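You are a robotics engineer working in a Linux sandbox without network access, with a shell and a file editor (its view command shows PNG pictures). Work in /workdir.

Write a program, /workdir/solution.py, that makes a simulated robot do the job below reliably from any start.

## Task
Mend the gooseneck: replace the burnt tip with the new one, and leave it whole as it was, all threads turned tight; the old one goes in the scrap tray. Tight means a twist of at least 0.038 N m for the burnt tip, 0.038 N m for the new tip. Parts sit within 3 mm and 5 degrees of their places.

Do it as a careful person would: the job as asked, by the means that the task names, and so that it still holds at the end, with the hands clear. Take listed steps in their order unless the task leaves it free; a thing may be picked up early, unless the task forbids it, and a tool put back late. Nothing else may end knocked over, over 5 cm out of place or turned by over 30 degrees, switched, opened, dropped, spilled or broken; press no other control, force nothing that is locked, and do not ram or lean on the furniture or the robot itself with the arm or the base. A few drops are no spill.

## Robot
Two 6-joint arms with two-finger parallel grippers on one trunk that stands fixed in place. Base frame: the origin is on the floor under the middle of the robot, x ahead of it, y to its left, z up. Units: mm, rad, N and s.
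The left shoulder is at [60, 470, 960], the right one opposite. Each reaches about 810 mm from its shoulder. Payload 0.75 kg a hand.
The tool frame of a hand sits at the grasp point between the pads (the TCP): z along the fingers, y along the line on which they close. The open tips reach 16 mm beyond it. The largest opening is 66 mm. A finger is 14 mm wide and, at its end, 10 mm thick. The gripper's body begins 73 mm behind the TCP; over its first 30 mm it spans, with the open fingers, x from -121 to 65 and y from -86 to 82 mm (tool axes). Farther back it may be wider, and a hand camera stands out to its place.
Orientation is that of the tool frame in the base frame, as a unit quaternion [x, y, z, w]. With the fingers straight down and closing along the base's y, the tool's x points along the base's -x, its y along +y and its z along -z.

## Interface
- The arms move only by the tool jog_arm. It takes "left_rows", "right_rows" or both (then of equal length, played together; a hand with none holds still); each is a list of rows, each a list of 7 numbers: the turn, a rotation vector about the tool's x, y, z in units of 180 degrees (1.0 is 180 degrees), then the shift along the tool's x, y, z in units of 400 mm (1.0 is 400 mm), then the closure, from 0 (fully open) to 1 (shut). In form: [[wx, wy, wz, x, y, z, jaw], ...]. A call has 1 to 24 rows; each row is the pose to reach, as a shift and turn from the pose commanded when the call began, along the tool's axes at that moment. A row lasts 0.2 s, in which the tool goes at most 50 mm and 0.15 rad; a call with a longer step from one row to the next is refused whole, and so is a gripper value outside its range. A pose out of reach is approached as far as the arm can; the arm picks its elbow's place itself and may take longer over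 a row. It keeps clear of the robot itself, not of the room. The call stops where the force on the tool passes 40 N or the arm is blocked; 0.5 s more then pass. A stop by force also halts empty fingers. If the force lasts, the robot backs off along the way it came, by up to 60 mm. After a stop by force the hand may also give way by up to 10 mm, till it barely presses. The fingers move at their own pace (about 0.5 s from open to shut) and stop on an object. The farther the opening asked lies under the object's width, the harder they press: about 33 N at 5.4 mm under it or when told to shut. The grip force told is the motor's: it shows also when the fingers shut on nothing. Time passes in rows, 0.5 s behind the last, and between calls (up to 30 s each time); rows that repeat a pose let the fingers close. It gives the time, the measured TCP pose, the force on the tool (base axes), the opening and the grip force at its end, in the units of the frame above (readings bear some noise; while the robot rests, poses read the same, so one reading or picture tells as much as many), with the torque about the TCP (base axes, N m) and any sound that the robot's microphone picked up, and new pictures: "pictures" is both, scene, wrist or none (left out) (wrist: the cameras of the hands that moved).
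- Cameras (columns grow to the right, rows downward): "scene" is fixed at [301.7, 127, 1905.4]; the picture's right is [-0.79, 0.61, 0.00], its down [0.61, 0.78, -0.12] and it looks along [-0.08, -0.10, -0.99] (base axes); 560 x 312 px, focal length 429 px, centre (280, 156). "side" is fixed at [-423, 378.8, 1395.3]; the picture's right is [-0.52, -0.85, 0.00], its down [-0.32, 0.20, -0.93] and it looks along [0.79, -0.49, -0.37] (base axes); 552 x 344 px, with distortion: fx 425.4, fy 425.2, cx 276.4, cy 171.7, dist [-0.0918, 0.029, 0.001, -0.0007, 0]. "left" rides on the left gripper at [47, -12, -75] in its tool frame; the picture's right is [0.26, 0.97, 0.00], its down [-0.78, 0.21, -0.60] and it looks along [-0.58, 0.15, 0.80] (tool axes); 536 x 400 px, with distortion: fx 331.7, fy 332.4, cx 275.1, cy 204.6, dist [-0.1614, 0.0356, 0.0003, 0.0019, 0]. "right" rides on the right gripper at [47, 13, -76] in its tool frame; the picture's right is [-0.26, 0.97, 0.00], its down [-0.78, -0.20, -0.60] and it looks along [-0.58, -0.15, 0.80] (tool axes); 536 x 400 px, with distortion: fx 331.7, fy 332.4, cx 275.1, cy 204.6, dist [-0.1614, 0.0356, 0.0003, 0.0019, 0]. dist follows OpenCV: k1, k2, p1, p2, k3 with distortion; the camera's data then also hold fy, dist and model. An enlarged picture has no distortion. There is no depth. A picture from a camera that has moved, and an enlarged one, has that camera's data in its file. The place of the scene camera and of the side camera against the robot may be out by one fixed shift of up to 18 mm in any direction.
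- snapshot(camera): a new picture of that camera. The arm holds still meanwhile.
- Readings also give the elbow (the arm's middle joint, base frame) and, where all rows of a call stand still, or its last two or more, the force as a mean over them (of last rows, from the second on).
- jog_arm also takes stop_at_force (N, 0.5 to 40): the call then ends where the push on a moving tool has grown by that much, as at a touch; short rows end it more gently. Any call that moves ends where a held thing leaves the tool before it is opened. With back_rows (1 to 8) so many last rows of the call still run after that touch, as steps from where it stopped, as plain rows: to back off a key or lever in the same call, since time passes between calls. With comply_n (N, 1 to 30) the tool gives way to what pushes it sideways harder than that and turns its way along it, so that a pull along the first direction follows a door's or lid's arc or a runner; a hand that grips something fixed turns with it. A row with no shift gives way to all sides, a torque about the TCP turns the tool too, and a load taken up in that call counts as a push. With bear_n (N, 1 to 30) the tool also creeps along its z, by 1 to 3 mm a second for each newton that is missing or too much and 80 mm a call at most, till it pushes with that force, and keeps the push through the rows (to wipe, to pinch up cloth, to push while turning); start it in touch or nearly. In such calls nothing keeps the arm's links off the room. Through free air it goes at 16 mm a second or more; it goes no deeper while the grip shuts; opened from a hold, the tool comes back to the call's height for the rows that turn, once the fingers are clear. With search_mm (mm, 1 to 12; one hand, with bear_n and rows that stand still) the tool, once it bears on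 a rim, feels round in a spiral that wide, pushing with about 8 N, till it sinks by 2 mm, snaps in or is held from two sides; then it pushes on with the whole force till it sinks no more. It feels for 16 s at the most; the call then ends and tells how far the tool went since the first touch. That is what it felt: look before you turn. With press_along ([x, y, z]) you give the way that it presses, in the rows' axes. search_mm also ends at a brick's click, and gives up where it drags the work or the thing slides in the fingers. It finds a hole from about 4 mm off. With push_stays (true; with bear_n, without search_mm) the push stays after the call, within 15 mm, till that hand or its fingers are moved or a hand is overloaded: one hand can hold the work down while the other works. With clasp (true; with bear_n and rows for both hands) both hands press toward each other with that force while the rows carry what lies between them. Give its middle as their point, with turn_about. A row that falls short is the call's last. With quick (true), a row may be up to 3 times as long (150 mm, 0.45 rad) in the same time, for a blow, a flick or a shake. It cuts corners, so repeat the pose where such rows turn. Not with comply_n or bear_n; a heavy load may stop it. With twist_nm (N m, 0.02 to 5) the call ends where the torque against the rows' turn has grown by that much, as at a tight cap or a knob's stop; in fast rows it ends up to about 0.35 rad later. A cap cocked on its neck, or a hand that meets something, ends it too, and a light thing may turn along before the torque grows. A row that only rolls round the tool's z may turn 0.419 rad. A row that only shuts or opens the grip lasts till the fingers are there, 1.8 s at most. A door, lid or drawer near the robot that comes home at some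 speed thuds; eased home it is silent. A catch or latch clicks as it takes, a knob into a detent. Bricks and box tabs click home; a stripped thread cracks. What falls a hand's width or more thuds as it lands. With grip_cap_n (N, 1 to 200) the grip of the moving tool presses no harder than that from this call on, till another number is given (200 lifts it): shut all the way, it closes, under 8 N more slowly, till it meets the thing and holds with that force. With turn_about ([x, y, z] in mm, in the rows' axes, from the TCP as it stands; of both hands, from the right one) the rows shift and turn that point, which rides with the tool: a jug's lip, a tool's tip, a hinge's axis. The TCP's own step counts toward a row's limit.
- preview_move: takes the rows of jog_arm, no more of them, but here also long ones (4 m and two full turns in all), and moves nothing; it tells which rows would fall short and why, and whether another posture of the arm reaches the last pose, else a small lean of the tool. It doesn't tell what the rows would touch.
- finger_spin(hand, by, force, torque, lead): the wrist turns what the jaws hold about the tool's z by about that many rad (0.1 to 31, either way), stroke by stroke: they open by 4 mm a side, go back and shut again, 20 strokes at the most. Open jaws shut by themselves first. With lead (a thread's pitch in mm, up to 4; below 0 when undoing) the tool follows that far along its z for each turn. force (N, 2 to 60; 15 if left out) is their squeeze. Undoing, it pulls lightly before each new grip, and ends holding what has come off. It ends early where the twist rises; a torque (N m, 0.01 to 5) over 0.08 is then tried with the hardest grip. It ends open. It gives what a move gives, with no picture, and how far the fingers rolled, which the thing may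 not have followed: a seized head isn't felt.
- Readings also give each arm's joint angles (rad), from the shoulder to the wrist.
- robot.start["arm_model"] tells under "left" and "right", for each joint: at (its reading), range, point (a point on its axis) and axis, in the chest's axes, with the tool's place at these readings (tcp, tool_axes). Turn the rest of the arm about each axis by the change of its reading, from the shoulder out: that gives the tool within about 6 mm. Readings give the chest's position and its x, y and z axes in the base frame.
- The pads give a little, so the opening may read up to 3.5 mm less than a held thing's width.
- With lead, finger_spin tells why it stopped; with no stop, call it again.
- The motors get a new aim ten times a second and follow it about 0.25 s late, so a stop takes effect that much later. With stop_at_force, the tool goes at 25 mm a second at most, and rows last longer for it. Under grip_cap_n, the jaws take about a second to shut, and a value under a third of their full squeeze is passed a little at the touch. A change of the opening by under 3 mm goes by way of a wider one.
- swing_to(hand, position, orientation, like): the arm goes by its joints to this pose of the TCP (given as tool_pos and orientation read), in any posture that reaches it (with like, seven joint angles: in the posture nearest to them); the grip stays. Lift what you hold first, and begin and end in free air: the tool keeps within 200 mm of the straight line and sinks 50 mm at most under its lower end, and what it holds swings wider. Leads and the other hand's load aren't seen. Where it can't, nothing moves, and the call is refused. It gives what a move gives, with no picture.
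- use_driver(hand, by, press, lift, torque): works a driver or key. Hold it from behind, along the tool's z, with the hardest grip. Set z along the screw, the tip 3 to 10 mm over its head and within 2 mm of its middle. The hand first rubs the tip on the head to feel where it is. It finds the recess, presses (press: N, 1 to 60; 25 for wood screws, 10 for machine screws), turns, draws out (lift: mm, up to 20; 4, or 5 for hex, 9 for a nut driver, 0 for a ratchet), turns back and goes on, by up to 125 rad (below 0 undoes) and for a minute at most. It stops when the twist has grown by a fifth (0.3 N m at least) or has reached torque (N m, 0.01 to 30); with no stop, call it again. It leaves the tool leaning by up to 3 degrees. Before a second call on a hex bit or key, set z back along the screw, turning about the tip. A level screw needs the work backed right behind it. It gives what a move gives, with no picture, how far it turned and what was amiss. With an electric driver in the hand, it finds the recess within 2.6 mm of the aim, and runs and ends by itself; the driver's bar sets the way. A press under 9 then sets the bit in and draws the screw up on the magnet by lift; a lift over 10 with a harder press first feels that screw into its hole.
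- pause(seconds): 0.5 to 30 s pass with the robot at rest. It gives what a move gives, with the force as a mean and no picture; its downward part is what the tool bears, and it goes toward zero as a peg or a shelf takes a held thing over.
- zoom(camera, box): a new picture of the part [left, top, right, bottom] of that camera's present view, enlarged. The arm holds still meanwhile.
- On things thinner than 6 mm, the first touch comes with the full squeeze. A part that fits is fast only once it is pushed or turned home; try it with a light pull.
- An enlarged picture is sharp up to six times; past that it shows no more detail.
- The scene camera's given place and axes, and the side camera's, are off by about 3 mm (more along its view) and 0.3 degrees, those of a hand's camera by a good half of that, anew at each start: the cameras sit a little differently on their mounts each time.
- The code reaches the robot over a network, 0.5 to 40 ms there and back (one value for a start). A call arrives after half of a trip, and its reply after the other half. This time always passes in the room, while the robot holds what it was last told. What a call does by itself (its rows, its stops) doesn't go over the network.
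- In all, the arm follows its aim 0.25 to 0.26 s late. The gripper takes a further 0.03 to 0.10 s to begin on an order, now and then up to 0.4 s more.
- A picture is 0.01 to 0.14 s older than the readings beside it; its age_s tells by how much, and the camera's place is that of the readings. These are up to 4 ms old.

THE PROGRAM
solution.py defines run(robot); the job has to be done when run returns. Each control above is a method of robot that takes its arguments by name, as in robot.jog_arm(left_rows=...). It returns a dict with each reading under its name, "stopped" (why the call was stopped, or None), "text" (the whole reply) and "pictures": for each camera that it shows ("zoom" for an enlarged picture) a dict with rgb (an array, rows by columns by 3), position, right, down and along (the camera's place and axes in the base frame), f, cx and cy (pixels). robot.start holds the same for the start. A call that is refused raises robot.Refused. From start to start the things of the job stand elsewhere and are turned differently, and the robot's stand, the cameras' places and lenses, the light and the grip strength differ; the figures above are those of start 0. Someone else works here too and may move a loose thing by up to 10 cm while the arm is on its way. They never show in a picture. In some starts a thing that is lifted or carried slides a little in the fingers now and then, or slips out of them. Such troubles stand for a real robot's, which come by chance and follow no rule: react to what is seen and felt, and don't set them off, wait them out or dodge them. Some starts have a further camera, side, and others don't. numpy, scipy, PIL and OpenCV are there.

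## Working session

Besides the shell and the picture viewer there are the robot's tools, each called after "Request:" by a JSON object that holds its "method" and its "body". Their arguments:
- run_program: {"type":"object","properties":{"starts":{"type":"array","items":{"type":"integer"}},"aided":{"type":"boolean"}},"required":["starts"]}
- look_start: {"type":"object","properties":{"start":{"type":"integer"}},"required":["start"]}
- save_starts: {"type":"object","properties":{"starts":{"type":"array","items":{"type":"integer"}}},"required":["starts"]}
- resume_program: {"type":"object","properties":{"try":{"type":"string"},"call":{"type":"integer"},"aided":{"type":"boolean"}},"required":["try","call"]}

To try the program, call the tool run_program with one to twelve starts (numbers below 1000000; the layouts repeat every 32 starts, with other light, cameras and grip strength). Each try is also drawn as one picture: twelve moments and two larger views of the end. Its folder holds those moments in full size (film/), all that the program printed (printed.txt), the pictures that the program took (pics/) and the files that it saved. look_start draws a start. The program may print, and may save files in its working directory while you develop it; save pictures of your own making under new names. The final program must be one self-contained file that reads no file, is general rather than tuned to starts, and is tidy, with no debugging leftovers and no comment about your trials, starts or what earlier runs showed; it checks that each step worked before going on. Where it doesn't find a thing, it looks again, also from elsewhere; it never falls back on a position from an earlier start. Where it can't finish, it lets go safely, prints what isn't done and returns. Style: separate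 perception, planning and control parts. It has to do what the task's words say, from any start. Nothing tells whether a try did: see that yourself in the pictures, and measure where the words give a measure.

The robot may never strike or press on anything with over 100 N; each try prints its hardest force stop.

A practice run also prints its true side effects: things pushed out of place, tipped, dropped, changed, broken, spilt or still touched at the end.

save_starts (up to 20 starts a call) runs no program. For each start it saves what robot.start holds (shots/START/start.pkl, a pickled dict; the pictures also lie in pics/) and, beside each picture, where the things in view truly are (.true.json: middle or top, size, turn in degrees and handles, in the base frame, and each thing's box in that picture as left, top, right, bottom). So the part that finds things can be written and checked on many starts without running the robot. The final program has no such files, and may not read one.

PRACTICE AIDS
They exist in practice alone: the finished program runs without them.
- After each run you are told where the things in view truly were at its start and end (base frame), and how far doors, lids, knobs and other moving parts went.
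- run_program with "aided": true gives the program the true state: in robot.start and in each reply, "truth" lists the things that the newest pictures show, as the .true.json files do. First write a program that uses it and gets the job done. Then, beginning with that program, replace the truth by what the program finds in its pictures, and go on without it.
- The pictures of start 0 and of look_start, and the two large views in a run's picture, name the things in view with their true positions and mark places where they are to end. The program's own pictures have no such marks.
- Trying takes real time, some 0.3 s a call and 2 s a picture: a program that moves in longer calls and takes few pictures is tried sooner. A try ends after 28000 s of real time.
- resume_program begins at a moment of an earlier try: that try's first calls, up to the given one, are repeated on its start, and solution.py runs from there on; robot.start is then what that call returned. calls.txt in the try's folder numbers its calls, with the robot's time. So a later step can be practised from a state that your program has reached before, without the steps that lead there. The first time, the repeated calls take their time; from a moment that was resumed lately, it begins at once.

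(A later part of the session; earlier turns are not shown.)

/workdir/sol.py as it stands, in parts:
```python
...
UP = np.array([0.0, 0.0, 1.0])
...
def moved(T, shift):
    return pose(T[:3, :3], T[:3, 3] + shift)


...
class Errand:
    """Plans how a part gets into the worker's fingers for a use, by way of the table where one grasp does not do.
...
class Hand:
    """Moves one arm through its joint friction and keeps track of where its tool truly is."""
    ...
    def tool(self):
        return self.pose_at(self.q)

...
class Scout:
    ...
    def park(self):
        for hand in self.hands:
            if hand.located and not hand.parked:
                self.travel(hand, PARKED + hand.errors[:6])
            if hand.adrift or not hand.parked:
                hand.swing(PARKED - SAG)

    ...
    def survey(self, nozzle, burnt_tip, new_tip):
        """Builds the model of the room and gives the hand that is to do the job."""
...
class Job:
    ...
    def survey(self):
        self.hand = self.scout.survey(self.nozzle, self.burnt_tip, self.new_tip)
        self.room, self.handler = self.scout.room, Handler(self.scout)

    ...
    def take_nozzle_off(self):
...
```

Request:
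{"method": "run_program", "body": {"starts": [199,211,215,218,222,187,224,225,227,229,231,232], "aided": true}}

```text
start 199: the program ran to its end; ended at 535 s after 371 calls; force stops 0; side effects: none; picture: runs/027_start199/film.png
truly, at the start (base frame, mm): new tip middle [453.0, -152.0, 868.0], turned 175.0 degrees; push-on nozzle middle [350.0, -200.0, 975.0], turned -90.0 degrees; burnt tip middle [350.0, -200.0, 986.0], turned -90.0 degrees; scrap top [419.0, -74.0, 854.0], turned -76.0 degrees; scrap tray middle [419.0, -74.0, 862.0], turned -76.0 degrees; wire brush middle [560.0, -150.0, 870.0], turned -85.0 degrees
truly, at the end (base frame, mm): new tip middle [350.0, -200.0, 986.0], turned 25.0 degrees; push-on nozzle middle [350.0, -201.0, 975.0], turned -90.0 degrees; burnt tip middle [420.0, -79.0, 859.0], turned -11.0 degrees; scrap top [419.0, -74.0, 854.0], turned -76.0 degrees
truly, parts that move: torch trigger slides from 0 (shut) to 3 (open) mm: -0 at the start, -0 to -0 on the way, -0 at the end
Mishap in scrapping the burnt tip: the burnt tip slipped out of the fingers.
Mishap in screwing the new tip in: the new tip slipped out of the fingers.
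The gooseneck is mended.

start 211: the program ran to its end; ended at 501 s after 356 calls; force stops 0; side effects: none; picture: runs/027_start211/film.png
truly, at the start (base frame, mm): new tip middle [493.0, -147.0, 868.0], turned 164.0 degrees; push-on nozzle middle [400.0, -150.0, 975.0], turned -90.0 degrees; burnt tip middle [400.0, -150.0, 986.0], turned -90.0 degrees; scrap top [488.0, -44.0, 854.0], turned -73.0 degrees; scrap tray middle [488.0, -44.0, 862.0], turned -73.0 degrees; wire brush middle [610.0, -100.0, 870.0], turned -85.0 degrees
truly, at the end (base frame, mm): new tip middle [400.0, -150.0, 986.0], turned -43.0 degrees; push-on nozzle middle [400.0, -150.0, 975.0], turned -119.0 degrees; burnt tip middle [477.0, -45.0, 859.0], turned -62.0 degrees; scrap top [488.0, -44.0, 854.0], turned -73.0 degrees
truly, parts that move: torch trigger slides from 0 (shut) to 3 (open) mm: -0 at the start, -0 to -0 on the way, -0 at the end
Mishap in taking the nozzle off: the nozzle slipped out of the fingers.
Mishap in putting the nozzle on: the nozzle has been moved.
Mishap in putting the nozzle on: the nozzle slipped out of the fingers.
The gooseneck is mended.

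start 215: the program ran to its end; ended at 500 s after 344 calls; force stops 0; side effects: none; picture: runs/027_start215/film.png
truly, at the start (base frame, mm): new tip middle [502.0, -200.0, 868.0], turned 13.0 degrees; push-on nozzle middle [400.0, -250.0, 975.0], turned -90.0 degrees; burnt tip middle [400.0, -250.0, 986.0], turned -90.0 degrees; scrap top [365.0, -10.0, 854.0], turned -79.0 degrees; scrap tray middle [365.0, -10.0, 862.0], turned -79.0 degrees; wire brush middle [610.0, -200.0, 870.0], turned -85.0 degrees
truly, at the end (base frame, mm): new tip middle [400.0, -250.0, 986.0], turned -167.0 degrees; push-on nozzle middle [400.0, -250.0, 975.0], turned -90.0 degrees; burnt tip middle [358.0, -9.0, 859.0], turned 35.0 degrees; scrap top [365.0, -10.0, 854.0], turned -79.0 degrees
truly, parts that move: torch trigger slides from 0 (shut) to 3 (open) mm: -0 at the start, -0 to -0 on the way, -0 at the end
Mishap in taking the nozzle off: the nozzle slipped out of the fingers.
Mishap in scrapping the burnt tip: the burnt tip slipped out of the fingers.
The gooseneck is mended.

start 218: the program ran to its end; ended at 474 s after 339 calls; force stops 0; side effects: none; picture: runs/027_start218/film.png
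truly, at the start (base frame, mm): new tip middle [456.0, -95.0, 868.0], turned 47.0 degrees; push-on nozzle middle [350.0, -100.0, 975.0], turned -90.0 degrees; burnt tip middle [350.0, -100.0, 986.0], turned -90.0 degrees; scrap top [420.0, 90.0, 854.0], turned -106.0 degrees; scrap tray middle [420.0, 90.0, 862.0], turned -106.0 degrees; wire brush middle [560.0, -50.0, 870.0], turned -85.0 degrees; steel test strip middle [575.0, 200.0, 853.0], turned -95.0 degrees
truly, at the end (base frame, mm): new tip middle [350.0, -100.0, 986.0], turned -145.0 degrees; push-on nozzle middle [350.0, -101.0, 975.0], turned -82.0 degrees; burnt tip middle [409.0, 87.0, 859.0], turned 1.0 degrees; scrap top [420.0, 90.0, 854.0], turned -106.0 degrees; steel test strip middle [580.0, 360.0, 853.0], turned -87.0 degrees
truly, parts that move: torch trigger slides from 0 (shut) to 3 (open) mm: -0 at the start, -0 to -0 on the way, -0 at the end
Mishap in taking the nozzle off: the nozzle slipped out of the fingers.
Mishap in putting the nozzle on: the nozzle slipped out of the fingers.
The gooseneck is mended.

start 222: the program ran to its end; ended at 669 s after 428 calls; force stops 0; side effects: none; picture: runs/027_start222/film.png
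truly, at the start (base frame, mm): new tip middle [411.0, -222.0, 868.0], turned 168.0 degrees; push-on nozzle middle [350.0, -200.0, 975.0], turned -90.0 degrees; scrap top [441.0, -107.0, 854.0], turned -91.0 degrees; wire brush middle [560.0, -150.0, 870.0], turned -85.0 degrees
truly, at the end (base frame, mm): new tip middle [350.0, -200.0, 986.0], turned 34.0 degrees; push-on nozzle middle [349.0, -200.0, 975.0], turned -104.0 degrees; burnt tip middle [441.0, -115.0, 859.0], turned 0.0 degrees; scrap top [441.0, -107.0, 854.0], turned -90.0 degrees
truly, parts that move: torch trigger slides from 0 (shut) to 3 (open) mm: -0 at the start, -0 to -0 on the way, -0 at the end
Mishap in taking the nozzle off: the right arm was stopped: stopped in row 8 (right hand): the held thing left the tool; the commanded pose is now the measured one.
Mishap in taking the nozzle off: the nozzle slipped out of the fingers.
Mishap in scrapping the burnt tip: the burnt tip slipped out of the fingers.
Giving up scrapping the burnt tip: the burnt tip lies where it cannot be grasped.
The gooseneck is mended.

start 187: the program ran to its end; ended at 908 s after 568 calls; force stops 0; side effects: tn nozzle was dropped, not set down; picture: runs/027_start187/film.png
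truly, at the start (base frame, mm): new tip middle [454.0, -182.0, 868.0], turned 81.0 degrees; push-on nozzle middle [400.0, -250.0, 975.0], turned -90.0 degrees; burnt tip middle [400.0, -250.0, 986.0], turned -90.0 degrees; scrap top [397.0, -79.0, 854.0], turned -90.0 degrees; scrap tray middle [397.0, -79.0, 862.0], turned -90.0 degrees; wire brush middle [610.0, -200.0, 870.0], turned -85.0 degrees
truly, at the end (base frame, mm): new tip middle [400.0, -250.0, 986.0], turned -94.0 degrees; push-on nozzle middle [400.0, -250.0, 975.0], turned 73.0 degrees; burnt tip middle [391.0, -87.0, 859.0], turned -47.0 degrees; scrap top [397.0, -79.0, 854.0], turned -90.0 degrees
truly, parts that move: torch trigger slides from 0 (shut) to 3 (open) mm: -0 at the start, -0 to -0 on the way, -0 at the end
Mishap in taking the nozzle off: the nozzle slipped out of the fingers.
Mishap in putting the nozzle on: the nozzle slipped out of the fingers.
Mishap in putting the nozzle on: the nozzle has been moved.
The gooseneck is mended.

start 224: the program ran to its end; ended at 786 s after 502 calls; force stops 0; side effects: none; picture: runs/027_start224/film.png
truly, at the start (base frame, mm): new tip middle [254.0, 51.0, 868.0], turned -151.0 degrees; push-on nozzle middle [350.0, 0.0, 975.0], turned -90.0 degrees; burnt tip middle [350.0, 0.0, 986.0], turned -90.0 degrees; scrap top [374.0, 188.0, 854.0], turned -68.0 degrees; scrap tray middle [374.0, 188.0, 862.0], turned -68.0 degrees; steel test strip middle [575.0, 300.0, 853.0], turned -95.0 degrees; wire brush middle [560.0, 50.0, 870.0], turned -85.0 degrees
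truly, at the end (base frame, mm): new tip middle [350.0, 0.0, 986.0], turned 28.0 degrees; push-on nozzle middle [350.0, 0.0, 975.0], turned 15.0 degrees; burnt tip middle [376.0, 185.0, 859.0], turned 18.0 degrees; scrap top [374.0, 188.0, 854.0], turned -68.0 degrees; steel test strip middle [580.0, 460.0, 853.0], turned -87.0 degrees; scrap tray middle [374.0, 188.0, 862.0], turned -68.0 degrees; steel test strip middle [575.0, 300.0, 853.0], turned -95.0 degrees
truly, parts that move: torch trigger slides from 0 (shut) to 3 (open) mm: -0 at the start, -0 to -0 on the way, -0 at the end
Mishap in scrapping the burnt tip: the burnt tip slipped out of the fingers.
Mishap in screwing the new tip in: the fingers missed the new tip.
Mishap in putting the nozzle on: the nozzle slipped out of the fingers.
The gooseneck is mended.

start 225: the program ran to its end; ended at 635 s after 416 calls; force stops 0; side effects: none; picture: runs/027_start225/film.png
truly, at the start (base frame, mm): new tip middle [415.0, -130.0, 868.0], turned -104.0 degrees; push-on nozzle middle [350.0, -200.0, 975.0], turned -90.0 degrees; burnt tip middle [350.0, -200.0, 986.0], turned -90.0 degrees; scrap top [326.0, 44.0, 854.0], turned -73.0 degrees; wire brush middle [560.0, -150.0, 870.0], turned -85.0 degrees
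truly, at the end (base frame, mm): new tip middle [350.0, -200.0, 986.0], turned -48.0 degrees; push-on nozzle middle [350.0, -201.0, 975.0], turned -89.0 degrees; burnt tip middle [328.0, 41.0, 859.0], turned -140.0 degrees; scrap top [326.0, 44.0, 854.0], turned -73.0 degrees
truly, parts that move: torch trigger slides from 0 (shut) to 3 (open) mm: -0 at the start, -0 to -0 on the way, -0 at the end
Mishap in scrapping the burnt tip: the burnt tip slipped out of the fingers.
Mishap in screwing the new tip in: the new tip slipped out of the fingers.
The gooseneck is mended.

start 227: the program ran to its end; ended at 770 s after 502 calls; force stops 0; side effects: none; picture: runs/027_start227/film.png
truly, at the start (base frame, mm): new tip middle [297.0, -89.0, 868.0], turned -22.0 degrees; push-on nozzle middle [400.0, -100.0, 975.0], turned -90.0 degrees; burnt tip middle [400.0, -100.0, 986.0], turned -90.0 degrees; scrap top [438.0, 112.0, 854.0], turned -114.0 degrees; scrap tray middle [438.0, 112.0, 862.0], turned -114.0 degrees; wire brush middle [610.0, -50.0, 870.0], turned -85.0 degrees
truly, at the end (base frame, mm): new tip middle [400.0, -100.0, 986.0], turned -47.0 degrees; push-on nozzle middle [400.0, -100.0, 975.0], turned -113.0 degrees; burnt tip middle [437.0, 110.0, 859.0], turned -72.0 degrees; scrap top [438.0, 112.0, 854.0], turned -114.0 degrees
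truly, parts that move: torch trigger slides from 0 (shut) to 3 (open) mm: -0 at the start, -0 to -0 on the way, -0 at the end
Mishap in screwing the new tip in: the new tip slipped out of the fingers.
Mishap in putting the nozzle on: the nozzle slipped out of the fingers.
Mishap in putting the nozzle on: the nozzle has been moved.
Mishap in putting the nozzle on: the nozzle has been moved.
The gooseneck is mended.

start 229: the program ran to its end; ended at 1368 s after 800 calls; force stops 0; side effects: tn nozzle on the floor; picture: runs/027_start229/film.png
truly, at the start (base frame, mm): new tip middle [439.0, -168.0, 868.0], turned -96.0 degrees; push-on nozzle middle [350.0, -100.0, 975.0], turned -90.0 degrees; burnt tip middle [350.0, -100.0, 986.0], turned -90.0 degrees; scrap top [416.0, 105.0, 854.0], turned -99.0 degrees; wire brush middle [560.0, -50.0, 870.0], turned -85.0 degrees; steel test strip middle [580.0, 360.0, 853.0], turned -87.0 degrees
truly, at the end (base frame, mm): new tip middle [350.0, -100.0, 986.0], turned 76.0 degrees; push-on nozzle middle [237.0, -261.0, 12.0], turned 10.0 degrees; burnt tip middle [415.0, 86.0, 859.0], turned -3.0 degrees; scrap top [416.0, 105.0, 854.0], turned -99.0 degrees; scrap tray middle [416.0, 105.0, 862.0], turned -99.0 degrees; wire brush middle [560.0, -50.0, 870.0], turned -85.0 degrees; steel test strip middle [575.0, 200.0, 853.0], turned -95.0 degrees; steel test strip middle [580.0, 360.0, 853.0], turned -87.0 degrees
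truly, parts that move: torch trigger slides from 0 (shut) to 3 (open) mm: -0 at the start, -0 to -0 on the way, -0 at the end
Mishap in scrapping the burnt tip: the burnt tip slipped out of the fingers.
Mishap in putting the nozzle on: the nozzle slipped out of the fingers.
dir/devrun.py", line 13, in g
    r=f(self,*a,**k)
  File "/workdir/sol.py", line 1433, in look
    self.come_to_rest()
    ~~~~~~~~~~~~~~~~~^^
  File "/workdir/sol.py", line 1562, in come_to_rest
    self.wait(0.5)
    ~~~~~~~~~^^^^^
  File "/workdir/sol.py", line 1556, in wait
    self.read(self.robot.pause(seconds=seconds))
    ~~~~~~~~~^^^^^^^^^^^^^^^^^^^^^^^^^^^^^^^^^^^
  File "/workdir/devrun.py", line 14, in g
    if after: after(self,r,b,*a,**k)
              ~~~~~^^^^^^^^^^^^^^^^^
  File "/workdir/devrun.py", line 19, in rd
    if len(S['robot'].log)>800: raise KeyboardInterrupt('dev cap')
                                ^^^^^^^^^^^^^^^^^^^^^^^^^^^^^^^^^^
KeyboardInterrupt: dev cap

start 231: the program ran to its end; ended at 352 s after 231 calls; force stops 0; side effects: none; picture: runs/027_start231/film.png
truly, at the start (base frame, mm): new tip middle [453.0, -152.0, 868.0], turned 175.0 degrees; push-on nozzle middle [350.0, -200.0, 975.0], turned -90.0 degrees; burnt tip middle [350.0, -200.0, 986.0], turned -90.0 degrees; scrap top [419.0, -74.0, 854.0], turned -76.0 degrees; wire brush middle [560.0, -150.0, 870.0], turned -85.0 degrees; scrap tray middle [419.0, -74.0, 862.0], turned -76.0 degrees
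truly, at the end (base frame, mm): new tip middle [419.0, -148.0, 855.0], turned 125.0 degrees; push-on nozzle middle [424.0, -276.0, 882.0], turned -120.0 degrees; burnt tip middle [422.0, -76.0, 859.0], turned 81.0 degrees; scrap top [419.0, -74.0, 854.0], turned -76.0 degrees
truly, parts that move: torch trigger slides from 0 (shut) to 3 (open) mm: -0 at the start, -0 to -0 on the way, -0 at the end
Mishap in scrapping the burnt tip: the burnt tip slipped out of the fingers.
Mishap in screwing the new tip in: the new tip slipped out of the fingers.
Giving up screwing the new tip in: the new tip lies where it cannot be grasped.
Not done: screwing the new tip in, putting the nozzle on.

start 232: the program ran to its end; ended at 666 s after 425 calls; force stops 0; side effects: none; picture: runs/027_start232/film.png
truly, at the start (base frame, mm): new tip middle [347.0, -25.0, 868.0], turned -117.0 degrees; push-on nozzle middle [400.0, 50.0, 975.0], turned -90.0 degrees; scrap top [511.0, 195.0, 854.0], turned -78.0 degrees; scrap tray middle [511.0, 195.0, 862.0], turned -78.0 degrees; wire brush middle [610.0, 100.0, 870.0], turned -85.0 degrees
truly, at the end (base frame, mm): new tip middle [400.0, 50.0, 986.0], turned -31.0 degrees; push-on nozzle middle [400.0, 50.0, 975.0], turned -90.0 degrees; burnt tip middle [510.0, 199.0, 859.0], turned 35.0 degrees; scrap top [511.0, 195.0, 854.0], turned -78.0 degrees
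truly, parts that move: torch trigger slides from 0 (shut) to 3 (open) mm: -0 at the start, -0 to -0 on the way, -0 at the end
Mishap in scrapping the burnt tip: the burnt tip slipped out of the fingers.
Mishap in screwing the new tip in: the new tip slipped out of the fingers.
The gooseneck is mended.
```

```bash
cd /workdir && grep -v "look\|settle\|roll\|free" runs/027_start187/trace.txt | cut -c1-210
```

```text
  0   0.0 == survey real 4
  6   3.5 tray [396.5 -66.7 837.4] ax[ 0.   0.  57.3] squares 26 clutter 0
 17  20.2 G [ 396.6 -235.4  837.4] scene [ 401.5 -239.7  837.4] table 837.358794359347
 17  20.2 neck nozzle True 0.97/0.95 [ 0.   0.  92.3] ax[-0.1  0.1 57.3]
 26  34.8 measure new tip [56.6 66.2 18.1] True 0.92/0.89 [54.2 67.9 -0. ] ax[ 0.  -0.  57.3]
 26  34.8 == take_nozzle_off real 85
 26  34.8 pick right nozzle [ 0.   0.  92.3] ax[ 0.   0.  57.3] lean -0 cost 0.6 [ 0.5  0.2  1.4 -0.   1.6  0. ]
 31  50.2 confirm True 0.92/0.82 [ 0.1 -0.   0. ]
 36  56.5 shut nozzle 23.6 hold [-0.3  0.  36.3] [  0.1  -0.  -57.3]
 37  59.2 !! pop None
 40  60.2 hold q 0.88/0.97 [-1.1 -0.1 36.5] [  0.5  -0.2 -57.3] foot [  0.6  -0.  119.4]
 42  67.7 DROP nozzle [ 53.4 -40.9 129.5] ax[ 0.3  0.2 57.3]
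 43  69.0 !! thud None
 44  70.0 PRINT Mishap in taking the nozzle off: the nozzle slipped out of the fingers.
 46  72.9 release [ 53.6 -40.8 129.5] ax[ 0.2  0.2 57.3] F [ 2.  -0.1  0.8]
 60  93.5 neck nozzle False 0.30/0.05 [ 53.6 -40.8 129.5] ax[ 0.2  0.2 57.3]
 74 113.4 measure nozzle [ 68.9 -89.7  12. ] True 0.94/0.82 [ 57.3 -58.2  12. ] ax[ 15.3 -55.2   0.1]
 74 113.4 == unscrew_burnt_tip real 204
 88 140.1 shut burnt tip 8.5 hold [ 0.1  0.  28.1] [  0.1  -0.  -57.3]
 92 146.8 release [ -0.   -0.1 119.1] ax[ 0.1  0.  57.3] F [0.9 0.1 0. ]
 97 153.6 shut burnt tip 8.8 hold [ 0.2  0.  27.6] [ -0.   -0.  -57.3]
101 160.3 release [  0.9  -0.6 120.1] ax[-0.1  0.  57.3] F [ 0.8  0.5 -1.1]
105 165.9 shut burnt tip 8.8 hold [-0.7 -0.  28.7] [  0.4   0.  -57.3]
109 172.9 release [  0.3  -0.1 121.5] ax[-0.1 -0.1 57.3] F [-0.2  0.4 -2. ]
114 179.8 shut burnt tip 8.9 hold [-0.5 -0.  25.8] [  0.1   0.  -57.3]
118 187.0 release [ -0.3  -0.2 121.9] ax[ 0.   0.  57.3] F [-0.4  0.3  0.6]
122 192.6 shut burnt tip 9.0 hold [-0.5 -0.  25.9] [  0.3   0.  -57.3]
128 200.2 hold q 0.82/0.86 [-0.6 -0.1 25.6] [ -0.   -0.1 -57.3] foot [ -1.2  -0.7 163. ]
128 200.2 == scrap_burnt_tip real 293
133 212.5 hold q 0.85/0.80 [-0.5 -0.2 25.6] [ -0.1  -0.  -57.3] foot [  5.4 178.4  56.7]
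135 216.8 release [  8.8 176.7   8.7] ax[-17.4 -17.2  51.8] F [ 1.5  1.8 -0.2]
145 228.3 measure burnt tip [ -0.  168.6   9. ] True 0.75/0.98 [  5.1 175.9   9.1] ax[-42. -39.   0.]
145 228.3 == screw_new_tip_in real 343
145 228.3 pick right new tip [54.2 67.9 -0. ] ax[ 0.  -0.  57.3] lean -0 cost 0.0 [0.6 0.5 1.3 0.  1.3 0.5]
151 240.7 confirm True 0.97/0.85 [ 0.1 -0.   0. ]
156 246.2 shut new tip 8.9 hold [ 0.   0.  26.3] [  0.2  -0.  -57.3]
162 256.9 hold q 0.96/0.59 [-0.4 -0.1 26.5] [  0.5  -0.  -57.3] foot [  0.8  -1.  163.4]
166 260.4 hold q 0.94/0.81 [-0.6 -0.  26.6] [  0.6  -0.2 -57.3] foot [ -0.3  -0.7 131.9]
172 270.5 release [ -0.9  -0.6 121.4] ax[ 0.3  0.4 57.3] F [ 1.4  0.4 -1.2]
178 278.7 shut new tip 8.8 hold [ 0.6  0.  25. ] [  0.   -0.  -57.3]
187 287.1 release [ -0.   -0.4 120.4] ax[ 0.   0.1 57.3] F [-1.9 -1.3 -2.5]
192 294.0 shut new tip 8.8 hold [ 0.2  0.  26.3] [  0.1  -0.  -57.3]
201 302.6 release [ -0.1  -0.3 119.2] ax[-0.  -0.  57.3] F [-0.1 -1.2 -2.3]
206 309.6 shut new tip 9.0 hold [ 0.3  0.  27.2] [  0.   -0.  -57.3]
215 317.8 release [  0.   -0.3 118.6] ax[-0.  -0.  57.3] F [-0.8 -0.1 -2.6]
219 323.4 shut new tip 9.0 hold [ 0.1 -0.  27.8] [  0.1   0.  -57.3]
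225 329.1 release [ -0.5   0.6 118.6] ax[-0.1  0.  57.3] F [ 1.3 -0.3 -1. ]
236 341.3 neck new tip True 0.85/0.96 [  0.3  -0.1 118.1] ax[-0.3  0.2 57.3]
236 341.3 == put_nozzle_on real 489
236 341.3 pick right nozzle [ 57.3 -58.2  12. ] ax[ 15.3 -55.2   0.1] lean 30 cost 1.3 [0.1 0.4 1.6 0.5 1.4 1.2]
241 350.9 confirm True 0.91/0.95 [-0.  -0.1  0. ]
249 361.1 shut nozzle 23.2 hold [25.3  0.  22.2] [-49.6  -0.  -28.6]
255 374.3 hold q 0.86/0.37 [24.8 -0.  22.8] [-49.5  -0.1 -28.9] foot [ 74.7 -75.9  72.7]
259 378.6 hold q 0.85/0.39 [24.6 -0.  23. ] [-49.3  -0.1 -29.1] foot [ 74.7 -76.3   4.8]
266 388.9 release [ 74.7 -76.6   0.8] ax[ 0.1 -0.3 57.3] F [ 0.2 -1.3  1.2]
267 391.6 pick right nozzle [ 74.7 -76.6  -0.1] ax[ 0.  -0.  57.3] lean -0 cost 0.1 [ 0.3  0.3  1.5  0.   1.4 -0.2]
272 398.5 confirm True 0.92/0.87 [ 0.1 -0.9  0. ]
279 407.1 shut nozzle 22.9 hold [ 0.6 -0.  36.2] [ -0.1   0.  -57.3]
281 413.8 DROP nozzle [ 38.1 -24.9 160.9] ax[-0.1 -0.1 57.3]
282 414.7 !! thud None
283 415.6 PRINT Mishap in putting the nozzle on: the nozzle slipped out of the fingers.
285 418.6 release [ 37.6 -25.1 161.7] ax[-0.1 -0.1 57.3] F [ 1.1  1.  -0.6]
300 439.2 neck nozzle False 0.22/0.05 [ 37.6 -25.1 161.7] ax[-0.1 -0.1 57.3]
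317 465.0 measure nozzle [  4.5 137.6  12. ] False 0.31/0.00 False
329 487.6 measure nozzle [-103.3 -109.2   12. ] False 0.26/1.00 False
344 518.4 measure nozzle [55.8 51.4 32.5] False 0.23/0.15 False
356 540.9 measure nozzle [-73.9 -68.4  12. ] False 0.38/0.74 False
369 570.5 measure nozzle [-177.7 -239.4   12. ] False 0 False
384 593.3 measure nozzle [  74.9 -146.5   32.5] False 0.25/0.08 False
400 624.9 measure nozzle [ -17.4 -179.2   12. ] False 0.30/1.00 False
413 644.6 measure nozzle [436.8  21.9  12. ] False 0.40/0.73 False
429 677.2 measure nozzle [46.8 20.1 12. ] False 0.33/0.40 False
441 698.8 measure nozzle [ -47.5 -177.1   12. ] False 0.27/0.76 False
453 720.9 measure nozzle [294.  -29.5  12. ] True 0.97/0.98 [262.  -36.8  12.2] ax[56.  12.3 -0.2]
453 720.9 pick right nozzle [262.  -36.8  12.2] ax[56.  12.3 -0.2] lean 30 cost 2.9 [ 0.3  0.8  0.7 -0.   1.1  0.1]
458 737.9 confirm True 0.76/0.80 [-0.4 -0.   0. ]
463 743.9 shut nozzle 23.0 hold [31.4  0.  -0.8] [-49.5  -0.   28.8]
469 764.4 hold q 0.96/0.66 [30.9 -0.2 -0.8] [-49.6   0.   28.7] foot [ 96.2 -49.5  84.1]
473 768.6 hold q 0.94/0.65 [30.9 -0.2 -0.9] [-49.6   0.   28.7] foot [ 93.8 -49.3  17.4]
480 778.6 release [ 94.7 -48.9  11.8] ax[-34.7 -45.6  -0.1] F [ 0.  -0.4 -0.1]
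481 781.3 pick right nozzle [ 94.7 -48.9  12.1] ax[-34.7 -45.6  -0.1] lean 30 cost 1.5 [0.2 0.1 1.9 0.5 0.8 2.1]
487 790.8 confirm True 0.90/0.98 [-6.5  4.9  0. ]
487 790.8 PRINT Mishap in putting the nozzle on: the nozzle has been moved.
489 794.5 pick right nozzle [ 88.2 -44.   12.1] ax[-34.7 -45.6  -0.1] lean 30 cost 1.5 [0.2 0.1 1.9 0.5 0.8 2.1]
494 800.2 confirm True 0.91/0.94 [-0.   0.1  0. ]
500 807.9 shut nozzle 22.7 hold [24.9  0.  21.6] [-49.6  -0.  -28.7]
506 822.4 hold q 0.85/0.32 [25.4  0.  21.9] [-49.8  -0.3 -28.3] foot [125.1 -77.7  70.2]
511 827.7 hold q 0.85/0.37 [25.4 -0.  22. ] [-49.8  -0.3 -28.4] foot [124.2 -75.9   3.6]
515 834.1 release [125.  -75.4   2.4] ax[-0.2 -0.4 57.3] F [-1.6 -0.5  1.3]
516 836.8 pick right nozzle [125.  -75.4  -0.1] ax[-0.  -0.  57.3] lean -0 cost 0.1 [ 0.3  0.5  1.2  0.   1.5 -0.3]
521 843.4 confirm True 0.93/0.90 [-1. -1.  0.]
532 857.5 shut nozzle 23.4 hold [ 1.1  0.  36.3] [ -0.2  -0.  -57.3]
537 867.0 hold q 0.96/0.38 [ 0.4 -0.1 38.4] [ -0.2  -0.2 -57.3] foot [  1.2  -1.4 167.3]
542 872.4 hold q 0.92/0.35 [ 0.5 -0.1 38.5] [ -0.3  -0.2 -57.3] foot [ -0.3  -1.7 135.6]
548 878.8 hold q 0.92/0.29 [ 0.5 -0.1 38.4] [ -0.2  -0.1 -57.3] foot [  0.9   1.5 110.4]
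552 885.0 !! snap None
554 887.4 push [ 0.7 -0.6 -0.6] [ 0.4  0.4 -0.7] True
555 888.3 release [ 1.1 -0.3 91.7] ax[-0.6 -0.4 57.3] F [ 0.7  1.1 -1.3]
565 900.9 neck nozzle True 0.97/0.94 [ 0.1  0.  92.3] ax[-0.5 -0.  57.3]
565 900.9 == clear_hands real 1206
568 908.2 PRINT The gooseneck is mended.
568 908.2 real 1211 cpu 176
```

```bash
cd /workdir && grep -v "look\|settle\|roll\|free" runs/027_start231/trace.txt | cut -c1-210 | tail -14; echo; grep -v "look\|roll\|free" runs/027_start224/trace.txt | cut -c1-210 | grep -B14 -A10 missed
```

```text
176 260.8 == screw_new_tip_in real 403
176 260.8 pick right new tip [102.5  48.3   0.1] ax[ 0.   0.  57.3] lean -0 cost 0.0 [ 0.7  0.5  1.2 -0.   1.4 -0.1]
182 270.8 confirm True 0.97/0.93 [0.1 0.  0. ]
191 281.8 shut new tip 8.7 hold [-0.   0.  26.3] [  0.   -0.  -57.3]
194 290.3 DROP new tip [  5.2   2.1 159.8] ax[-0.4 -0.2 57.3]
195 291.5 !! thud None
196 292.4 PRINT Mishap in screwing the new tip in: the new tip slipped out of the fingers.
198 295.4 release [  5.    1.9 160.5] ax[-0.2 -0.  57.3] F [-2.3 -2.7 -2.1]
212 314.2 neck new tip False 0.34/0.19 [  5.    1.9 160.5] ax[-0.2 -0.  57.3]
227 337.5 measure new tip [65.5 50.4  5.2] True 0.88/0.76 [83.4 62.7  5.3] ax[-47.  -32.8   0. ]
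227 337.5 PRINT Giving up screwing the new tip in: the new tip lies where it cannot be grasped.
227 337.5 == clear_hands real 531
231 352.2 PRINT Not done: screwing the new tip in, putting the nozzle on.
231 352.2 real 540 cpu 61

201 309.4 shut burnt tip 8.6 hold [23.2 -0.   9. ] [-56.4   0.   10.2]
206 317.6 hold q 0.83/0.62 [23.6  0.2 10.6] [-56.4  -0.2   9.9] foot [ 20.2 198.4  62.3]
208 322.2 release [ 22.6 199.7  16.2] ax[ 20.2 -53.6  -0.2] F [ 0.9 -1.  -0.5]
218 334.0 measure burnt tip [ 26.7 187.9   9. ] True 0.78/0.61 [ 21.1 201.9   9.1] ax[ 17.9 -54.4   0.1]
218 334.0 == screw_new_tip_in real 535
218 334.0 pick left new tip [-95.9  50.8  -0.1] ax[-0.   0.  57.3] lean -0 cost 0.0 [-1.1  0.4  1.5 -0.   1.3  0.1]
223 343.8 confirm True 0.95/0.86 [ 0.1 -0.1  0. ]
231 354.2 settle 5 [-0.4 -0.1  0.3] F [-2.1  1.9 -0.5]
232 355.2 shut new tip 9.0 hold [ 0.7  0.  27.8] [ -0.1  -0.  -57.3]
238 365.7 hold q 0.80/0.55 [-0.   0.  27.8] [  0.4   0.3 -57.3] foot [  2.4  -6.2 152.2]
242 369.3 hold q 0.91/0.63 [-0.   0.1 28. ] [  0.2   0.3 -57.3] foot [  0.9  -0.5 125. ]
247 376.8 settle 5 [-0.   0.2  1.5] F [-5.7  9.2 -3.5]
254 387.2 release [  0.6  -0.  121.4] ax[-1.1  1.2 57.3] F [ 4.1 -5.8  2.5]
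263 399.6 settle 4 [ 0.3 -0.2 -3.6] F [ 5.5 -8.3  3.7]
264 400.5 PRINT Mishap in screwing the new tip in: the fingers missed the new tip.
277 418.4 neck new tip True 0.83/0.97 [  0.3   0.  122.1] ax[-0.3  0.4 57.3]
291 440.9 settle 5 [-0.4 -0.3 -0.6] F [ 2.4 -5.6  1.4]
292 441.8 shut new tip 8.8 hold [-0.5  0.  24. ] [  1.4  -0.  -57.3]
301 450.4 release [ -0.1  -0.2 120.5] ax[-0.1  0.6 57.3] F [ 3.6 -6.8  2.8]
308 460.3 settle 2 [-0.  -0.7  0. ] F [ 1.5 -1.6  0.9]
309 461.2 shut new tip 8.8 hold [-1.8  0.  26.2] [  2.6  -0.  -57.2]
318 470.1 release [ -0.5   0.1 119. ] ax[ 0.5  0.3 57.3] F [ 3.5 -5.9  2.4]
325 480.5 settle 4 [ 0.5 -0.3 -0.8] F [ 4.4 -7.2  3.4]
326 481.4 shut new tip 9.0 hold [-1.5  0.  25.7] [  2.4  -0.  -57.2]
335 489.8 release [ -0.7  -0.5 117.9] ax[ 0.6  0.1 57.3] F [-4.4  7.3 -3.6]
```

```bash
cd /workdir && ls runs/027_start187 | grep -v "^f[0-9]"; grep -rl "not set down" runs/*/*.txt | head; for r in runs/027_*; do echo $r; grep -A3 "DROP nozzle" $r/trace.txt | grep "DROP\|!!" | cut -c1-100; grep -A1 "hold q" $r/trace.txt >/dev/null; done
```

```text
calls.txt
film
film.png
log.pkl
pics
printed.txt
rec.pkl
solution.py
trace.txt
runs/027_start187
 42  67.7 DROP nozzle [ 53.4 -40.9 129.5] ax[ 0.3  0.2 57.3]
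 43  69.0 !! thud None
281 413.8 DROP nozzle [ 38.1 -24.9 160.9] ax[-0.1 -0.1 57.3]
282 414.7 !! thud None
runs/027_start199
runs/027_start211
 49  76.7 DROP nozzle [  0.6   1.1 202.6] ax[ 0.3  0.4 57.3]
294 417.1 DROP nozzle [ -1.8   1.4 165.3] ax[ 0.2  0.4 57.3]
runs/027_start215
 45  67.0 DROP nozzle [ -0.3   0.2 184.9] ax[-0.1  0.1 57.3]
runs/027_start218
 44  69.6 DROP nozzle [ 53.7 -37.9 128. ] ax[ 0.3  0.3 57.3]
 45  70.5 !! thud None
273 387.6 DROP nozzle [  1.8  -0.4 202.5] ax[-0.2  0.1 57.3]
runs/027_start222
 74 107.8 DROP nozzle [ 82.4 -36.8 131. ] ax[ 0.2  0.3 57.3]
 75 108.9 !! thud None
runs/027_start224
370 536.4 DROP nozzle [65.6 61.8 91.9] ax[-0.1  0.1 57.3]
371 537.3 !! thud None
runs/027_start225
runs/027_start227
322 476.3 DROP nozzle [ 32.4 -15.7 168. ] ax[ 0.4  0.4 57.3]
323 477.3 !! thud None
runs/027_start229
264 378.4 DROP nozzle [  0.    2.  203.7] ax[ 0.1  0.1 57.3]
265 379.4 !! thud None
267 382.3 !! thud None
runs/027_start231
runs/027_start232
```

```bash
cd /workdir && cat t_truth.py; python3 t_truth.py 027_start187 nozzle 460 530 2>&1 | tail -30; sed -n 475,490p runs/027_start187/calls.txt | cut -c1-200
```

```text
import pickle,sys,numpy as np
log=pickle.load(open(f'runs/{sys.argv[1]}/log.pkl','rb')); name=sys.argv[2]; last=None
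lo,hi=(int(sys.argv[3]),int(sys.argv[4])) if len(sys.argv)>3 else (0,9999)
for k,(n,kw,rep) in enumerate(log):
    for t in rep.get('truth') or []:
        if name in t['name'] and lo<=k<=hi:
            c=t.get('centre') or t.get('top'); cur=(c,t.get('yaw'),t.get('tilt'))
            if last is None or np.linalg.norm(np.subtract(c,last[0]))>1.5: print(k,n,rep.get('clock'),cur)
            last=cur
460 pause 741.5 ([694.0, -278.0, 862.0], 103.0, 90)
464 jog_arm 747.0 ([693.0, -278.0, 929.0], 104.0, 91)
465 jog_arm 760.3 ([576.0, -295.0, 934.0], 54.0, 111)
466 jog_arm 763.4 ([477.0, -325.0, 934.0], -36.0, 90)
470 jog_arm 767.6 ([474.0, -325.0, 867.0], -37.0, 90)
474 jog_arm 770.6 ([475.0, -324.0, 863.0], -37.0, 90)
478 jog_arm 776.0 ([475.0, -325.0, 867.0], -37.0, 90)
479 jog_arm 777.7 ([475.0, -324.0, 862.0], -37.0, 90)
480 jog_arm 778.6 ([469.0, -320.0, 862.0], -37.0, 90)
501 jog_arm 811.1 ([469.0, -320.0, 938.0], -37.0, 90)
502 jog_arm 817.1 ([507.0, -309.0, 935.0], 77.0, 71)
503 jog_arm 821.4 ([525.0, -326.0, 950.0], -179.0, 2)
507 jog_arm 825.6 ([523.0, -325.0, 884.0], -178.0, 1)
475 771.9 s jog_arm
476 773.3 s jog_arm
477 774.6 s jog_arm
478 776.0 s jog_arm
479 777.7 s jog_arm
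480 778.6 s jog_arm
481 781.3 s jog_arm
482 785.0 s jog_arm
483 788.8 s jog_arm
484 789.8 s pause
485 790.8 s pause
486 790.8 s snapshot
487 791.0 s zoom
488 793.2 s pause
489 794.5 s jog_arm
490 797.9 s jog_arm
```

```bash
cd /workdir && python3 - <<'E'
import glob,re
for f in sorted(glob.glob('runs/02[2-7]_*/trace.txt')):
    last=None; out=[]
    for l in open(f):
        if ' shut ' in l: last=l.split('shut ')[1].split()[0]
        if ' release ' in l and last=='nozzle':
            m=re.findall(r'\[([^\]]*)\]',l); p=list(map(float,m[0].split())); a=list(map(float,m[1].split()))
            if p[2]<40: out.append((p[2],'up' if a[2]>50 else 'lie'))
    odd=[o for o in out if (o[1]=='up' and o[0]>1.5) or o[1]=='lie']
    thud=sum(1 for l in open(f) if 'thud' in l)
    if odd: print(f,odd,thud)
E
```

```text
runs/025_start200/trace.txt [(13.4, 'lie')] 1
runs/025_start205/trace.txt [(11.0, 'lie'), (11.5, 'lie')] 2
runs/026_start197/trace.txt [(12.0, 'lie'), (2.8, 'up')] 1
runs/026_start216/trace.txt [(8.7, 'up')] 1
runs/027_start187/trace.txt [(11.8, 'lie'), (2.4, 'up')] 2
runs/027_start224/trace.txt [(11.9, 'lie')] 1
runs/027_start227/trace.txt [(10.7, 'lie')] 2
```

```bash
cd /workdir && cat solution.py && printf 'def run(robot):\n    robot.pause(seconds=1.0)\n' > solution.py
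```

```text
import sys; sys.path.insert(0,'/workdir')
from devrun import run
```

Request:
{"method": "resume_program", "body": {"try": "027_start187", "call": 300, "aided": true}}

```text
start 187: the program ran to its end; ended at 442 s after 1 calls; force stops 0; side effects: none; picture: runs/028_start187/film.png
truly, at the start (base frame, mm): new tip middle [454.0, -182.0, 868.0], turned 81.0 degrees; push-on nozzle middle [400.0, -250.0, 975.0], turned -90.0 degrees; burnt tip middle [400.0, -250.0, 986.0], turned -90.0 degrees; scrap top [397.0, -79.0, 854.0], turned -90.0 degrees; scrap tray middle [397.0, -79.0, 862.0], turned -90.0 degrees; wire brush middle [610.0, -200.0, 870.0], turned -85.0 degrees
truly, at the end (base frame, mm): new tip middle [400.0, -250.0, 986.0], turned -94.0 degrees; push-on nozzle middle [449.0, -283.0, 882.0], turned -99.0 degrees; burnt tip middle [390.0, -87.0, 859.0], turned -48.0 degrees; scrap top [397.0, -79.0, 854.0], turned -90.0 degrees; scrap tray middle [397.0, -79.0, 862.0], turned -90.0 degrees; wire brush middle [610.0, -200.0, 870.0], turned -85.0 degrees
truly, parts that move: torch trigger slides from 0 (shut) to 3 (open) mm: -0 at the start, -0 to -0 on the way, -0 at the end
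```

```bash
cd /workdir && cat > solution.py <<'E'
import sys; sys.path.insert(0,'/workdir')
import sol,os
from sol import *
def run(robot):
    for k,gap in enumerate((3,7,15,30)):
        try: os.close(os.open(f'/tmp/gap{k}',os.O_CREAT|os.O_EXCL)); break
        except FileExistsError: pass
    j=Job(robot); j.survey()
    stand=Errand.stand
    def st(self,hand,hold):
        s=stand(self,hand,hold)
        return s and replace(s,tool=moved(s.tool,gap*UP))
    Errand.stand=st
    rel=Hand.release
    def r(self,**k):
        print('gap',gap,'foot',((self.tool@self.hold)[2,3]-self.table.z).round(1)); rel(self,**k)
    Hand.release=r
    j.take_nozzle_off(); j.scout.park()
E
rm -f /tmp/gap?
```

```text
(no output)
```

Request:
{"method": "run_program", "body": {"starts": [187,199,211,215], "aided": true}}

```text
start 187: the program ran to its end; ended at 86 s after 58 calls; force stops 0; side effects: tn nozzle on the floor; picture: runs/029_start187/film.png
truly, at the start (base frame, mm): new tip middle [454.0, -182.0, 868.0], turned 81.0 degrees; push-on nozzle middle [400.0, -250.0, 975.0], turned -90.0 degrees; burnt tip middle [400.0, -250.0, 986.0], turned -90.0 degrees; scrap top [397.0, -79.0, 854.0], turned -90.0 degrees; scrap tray middle [397.0, -79.0, 862.0], turned -90.0 degrees; wire brush middle [610.0, -200.0, 870.0], turned -85.0 degrees
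truly, at the end (base frame, mm): new tip middle [454.0, -182.0, 868.0], turned 81.0 degrees; push-on nozzle middle [977.0, -274.0, 12.0], turned 119.0 degrees; burnt tip middle [400.0, -250.0, 986.0], turned -90.0 degrees; scrap top [397.0, -79.0, 854.0], turned -90.0 degrees
truly, parts that move: torch trigger slides from 0 (shut) to 3 (open) mm: -0 at the start, -0 to -0 on the way, -0 at the end
gap 30 foot 28.5

start 199: the program ran to its end; ended at 103 s after 67 calls; force stops 0; side effects: none; picture: runs/029_start199/film.png
truly, at the start (base frame, mm): new tip middle [453.0, -152.0, 868.0], turned 175.0 degrees; push-on nozzle middle [350.0, -200.0, 975.0], turned -90.0 degrees; burnt tip middle [350.0, -200.0, 986.0], turned -90.0 degrees; scrap top [419.0, -74.0, 854.0], turned -76.0 degrees; scrap tray middle [419.0, -74.0, 862.0], turned -76.0 degrees; wire brush middle [560.0, -150.0, 870.0], turned -85.0 degrees
truly, at the end (base frame, mm): new tip middle [453.0, -152.0, 868.0], turned 175.0 degrees; push-on nozzle middle [424.0, -275.0, 882.0], turned -118.0 degrees; burnt tip middle [350.0, -200.0, 986.0], turned -90.0 degrees; scrap top [419.0, -74.0, 854.0], turned -76.0 degrees
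truly, parts that move: torch trigger slides from 0 (shut) to 3 (open) mm: -0 at the start, -0 to -0 on the way, -0 at the end
gap 7 foot 22.1

start 211: the program ran to its end; ended at 90 s after 58 calls; force stops 0; side effects: none; picture: runs/029_start211/film.png
truly, at the start (base frame, mm): new tip middle [493.0, -147.0, 868.0], turned 164.0 degrees; push-on nozzle middle [400.0, -150.0, 975.0], turned -90.0 degrees; burnt tip middle [400.0, -150.0, 986.0], turned -90.0 degrees; scrap top [488.0, -44.0, 854.0], turned -73.0 degrees; scrap tray middle [488.0, -44.0, 862.0], turned -73.0 degrees; wire brush middle [610.0, -100.0, 870.0], turned -85.0 degrees
truly, at the end (base frame, mm): new tip middle [493.0, -147.0, 868.0], turned 164.0 degrees; push-on nozzle middle [475.0, -225.0, 882.0], turned -90.0 degrees; scrap top [488.0, -44.0, 854.0], turned -73.0 degrees
truly, parts that move: torch trigger slides from 0 (shut) to 3 (open) mm: -0 at the start, -0 to -0 on the way, -0 at the end
gap 15 foot 11.4

start 215: the program ran to its end; ended at 82 s after 57 calls; force stops 0; side effects: none; picture: runs/029_start215/film.png
truly, at the start (base frame, mm): new tip middle [502.0, -200.0, 868.0], turned 13.0 degrees; push-on nozzle middle [400.0, -250.0, 975.0], turned -90.0 degrees; burnt tip middle [400.0, -250.0, 986.0], turned -90.0 degrees; scrap top [365.0, -10.0, 854.0], turned -79.0 degrees; scrap tray middle [365.0, -10.0, 862.0], turned -79.0 degrees; wire brush middle [610.0, -200.0, 870.0], turned -85.0 degrees
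truly, at the end (base frame, mm): new tip middle [502.0, -200.0, 868.0], turned 13.0 degrees; push-on nozzle middle [474.0, -325.0, 882.0], turned -105.0 degrees; burnt tip middle [400.0, -250.0, 986.0], turned -90.0 degrees; scrap top [365.0, -10.0, 854.0], turned -79.0 degrees
truly, parts that move: torch trigger slides from 0 (shut) to 3 (open) mm: -0 at the start, -0 to -0 on the way, -0 at the end
gap 3 foot 0.3
```

```bash
cd /workdir && cp old/stub.py solution.py && sed -n '/^231 /,/^335 /p' runs/027_start224/trace.txt | cut -c1-200 | head -48; python3 - <<'E'
import glob,re,numpy as np
for f in sorted(glob.glob('/workdir/runs/02[4-7]_*/trace.txt')):
    n=[];F=[];bad=0
    for l in open(f):
        if ' settle ' in l:
            m=re.findall(r'\[([^\]]*)\]',l); p=np.array(list(map(float,m[0].split()))); n.append(int(l.split()[3])); F.append(np.linalg.norm(list(map(float,m[1].split()))))
            bad+= (n[-1]>=4 and (np.hypot(*p[:2])>1 or abs(p[2])>1.8))
    if np.mean(n)>2.2 or bad: print(f[14:27],len(n),'mean calls %.1f'%np.mean(n),'F %.1f'%np.median(F),'bad',bad)
E
```

```text
231 354.2 settle 5 [-0.4 -0.1  0.3] F [-2.1  1.9 -0.5]
232 355.2 shut new tip 9.0 hold [ 0.7  0.  27.8] [ -0.1  -0.  -57.3]
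237 365.7 look l True (np.int64(225), 415) [-0.7 -0.7  0.9] z180
238 365.7 hold q 0.80/0.55 [-0.   0.  27.8] [  0.4   0.3 -57.3] foot [  2.4  -6.2 152.2]
242 369.3 hold q 0.91/0.63 [-0.   0.1 28. ] [  0.2   0.3 -57.3] foot [  0.9  -0.5 125. ]
247 376.8 settle 5 [-0.   0.2  1.5] F [-5.7  9.2 -3.5]
249 381.9 roll 10/0.00 at [ -0.    1.  149.3] F [ 4.8 -7.5  1.7]
253 386.3 free False 0.1 [-5, -6, -11, 9]
254 387.2 release [  0.6  -0.  121.4] ax[-1.1  1.2 57.3] F [ 4.1 -5.8  2.5]
255 390.8 roll -4/-0.01 at [ -0.7   0.3 145.8] F [-0.7  0.4 -1.9]
259 393.9 look l True (np.int64(193), 394) [0.1 0.6 1.3] z147
263 399.6 settle 4 [ 0.3 -0.2 -3.6] F [ 5.5 -8.3  3.7]
264 400.5 PRINT Mishap in screwing the new tip in: the fingers missed the new tip.
272 412.8 look l True (np.int64(611), 1176) [-2.  -0.4 -0.3] z234
276 418.4 look l True (np.int64(337), 1175) [1.1 0.4 1.3] z234
277 418.4 neck new tip True 0.83/0.97 [  0.3   0.  122.1] ax[-0.3  0.4 57.3]
283 430.9 look l True (np.int64(307), 582) [-0.2 -1.   0.2] z187
286 434.0 look l True (np.int64(219), 440) [0.7 0.3 1. ] z147
291 440.9 settle 5 [-0.4 -0.3 -0.6] F [ 2.4 -5.6  1.4]
292 441.8 shut new tip 8.8 hold [-0.5  0.  24. ] [  1.4  -0.  -57.3]
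300 449.3 roll 9/-0.04 6/-0.05 1/-0.03 7/0.02 5/0.00 8/-0.02 4/-0.04 2/-0.01 at [ -0.2   0.2 144.5] F [  8.  -11.5   8.1]
301 450.4 release [ -0.1  -0.2 120.5] ax[-0.1  0.6 57.3] F [ 3.6 -6.8  2.8]
302 454.0 roll -7/-0.02 at [ -0.5  -0.1 139.1] F [-2.1  2.4 -1.9]
306 457.1 look l True (np.int64(195), 380) [-0.   0.2  1.6] z141
308 460.3 settle 2 [-0.  -0.7  0. ] F [ 1.5 -1.6  0.9]
309 461.2 shut new tip 8.8 hold [-1.8  0.  26.2] [  2.6  -0.  -57.2]
317 469.1 roll 7/0.01 10/0.02 4/0.02 5/-0.03 9/0.02 8/-0.03 6/-0.02 7/0.00 at [  0.1  -0.2 145.2] F [-4.1  7.1 -0.7]
318 470.1 release [ -0.5   0.1 119. ] ax[ 0.5  0.3 57.3] F [ 3.5 -5.9  2.4]
319 473.7 roll -7/0.02 at [  0.2   0.3 141.2] F [ 5.6 -8.7  2.9]
321 474.7 look l True (np.int64(198), 388) [-0.3 -0.6  1.2] z142
325 480.5 settle 4 [ 0.5 -0.3 -0.8] F [ 4.4 -7.2  3.4]
326 481.4 shut new tip 9.0 hold [-1.5  0.  25.7] [  2.4  -0.  -57.2]
334 488.9 roll 7/-0.01 10/-0.02 8/0.01 7/0.00 9/0.01 13/0.02 9/0.00 12/0.06 at [ -0.1  -0.7 143.6] F [ 1.1 -1.3  0. ]
335 489.8 release [ -0.7  -0.5 117.9] ax[ 0.6  0.1 57.3] F [-4.4  7.3 -3.6]
024_start162/ 12 mean calls 2.9 F 4.2 bad 1
024_start171/ 14 mean calls 2.9 F 2.9 bad 3
024_start172/ 13 mean calls 2.4 F 2.3 bad 1
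024_start173/ 13 mean calls 2.8 F 2.0 bad 3
024_start174/ 13 mean calls 2.6 F 2.1 bad 1
024_start175/ 15 mean calls 2.0 F 2.4 bad 1
024_start178/ 12 mean calls 2.9 F 2.2 bad 1
024_start179/ 10 mean calls 2.4 F 2.2 bad 0
024_start180/ 12 mean calls 2.6 F 1.5 bad 0
024_start184/ 14 mean calls 3.4 F 2.3 bad 2
024_start191/ 16 mean calls 3.5 F 2.7 bad 2
025_start186/ 13 mean calls 3.2 F 2.7 bad 0
025_start187/ 1 mean calls 4.0 F 0.7 bad 0
025_start193/ 12 mean calls 2.5 F 1.9 bad 0
025_start195/ 5 mean calls 3.6 F 2.6 bad 1
025_start199/ 24 mean calls 2.5 F 2.5 bad 0
025_start200/ 24 mean calls 2.3 F 3.5 bad 2
025_start201/ 1 mean calls 4.0 F 4.0 bad 0
025_start205/ 22 mean calls 3.4 F 2.0 bad 1
025_start207/ 10 mean calls 2.6 F 2.0 bad 0
025_start211/ 1 mean calls 6.0 F 1.2 bad 0
026_start187/ 9 mean calls 2.3 F 1.3 bad 0
026_start195/ 20 mean calls 3.0 F 2.4 bad 1
026_start197/ 18 mean calls 3.8 F 2.9 bad 3
026_start199/ 20 mean calls 2.5 F 2.3 bad 2
026_start205/ 15 mean calls 3.4 F 4.0 bad 0
026_start211/ 10 mean calls 3.3 F 3.0 bad 1
026_start212/ 16 mean calls 2.8 F 1.6 bad 0
026_start213/ 16 mean calls 3.1 F 3.2 bad 0
026_start215/ 9 mean calls 2.4 F 1.8 bad 1
026_start216/ 15 mean calls 3.1 F 3.3 bad 3
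026_start218/ 10 mean calls 3.2 F 1.0 bad 0
026_start222/ 5 mean calls 2.4 F 1.5 bad 0
027_start199/ 17 mean calls 2.9 F 2.0 bad 0
027_start211/ 17 mean calls 2.5 F 2.7 bad 1
027_start218/ 13 mean calls 2.8 F 4.2 bad 1
027_start222/ 17 mean calls 2.8 F 2.6 bad 1
027_start224/ 25 mean calls 3.3 F 5.2 bad 4
027_start225/ 19 mean calls 2.5 F 1.6 bad 1
027_start227/ 20 mean calls 2.5 F 2.5 bad 1
027_start229/ 11 mean calls 2.4 F 2.3 bad 0
027_start231/ 8 mean calls 2.5 F 1.9 bad 0
027_start232/ 18 mean calls 3.4 F 4.1 bad 3
```

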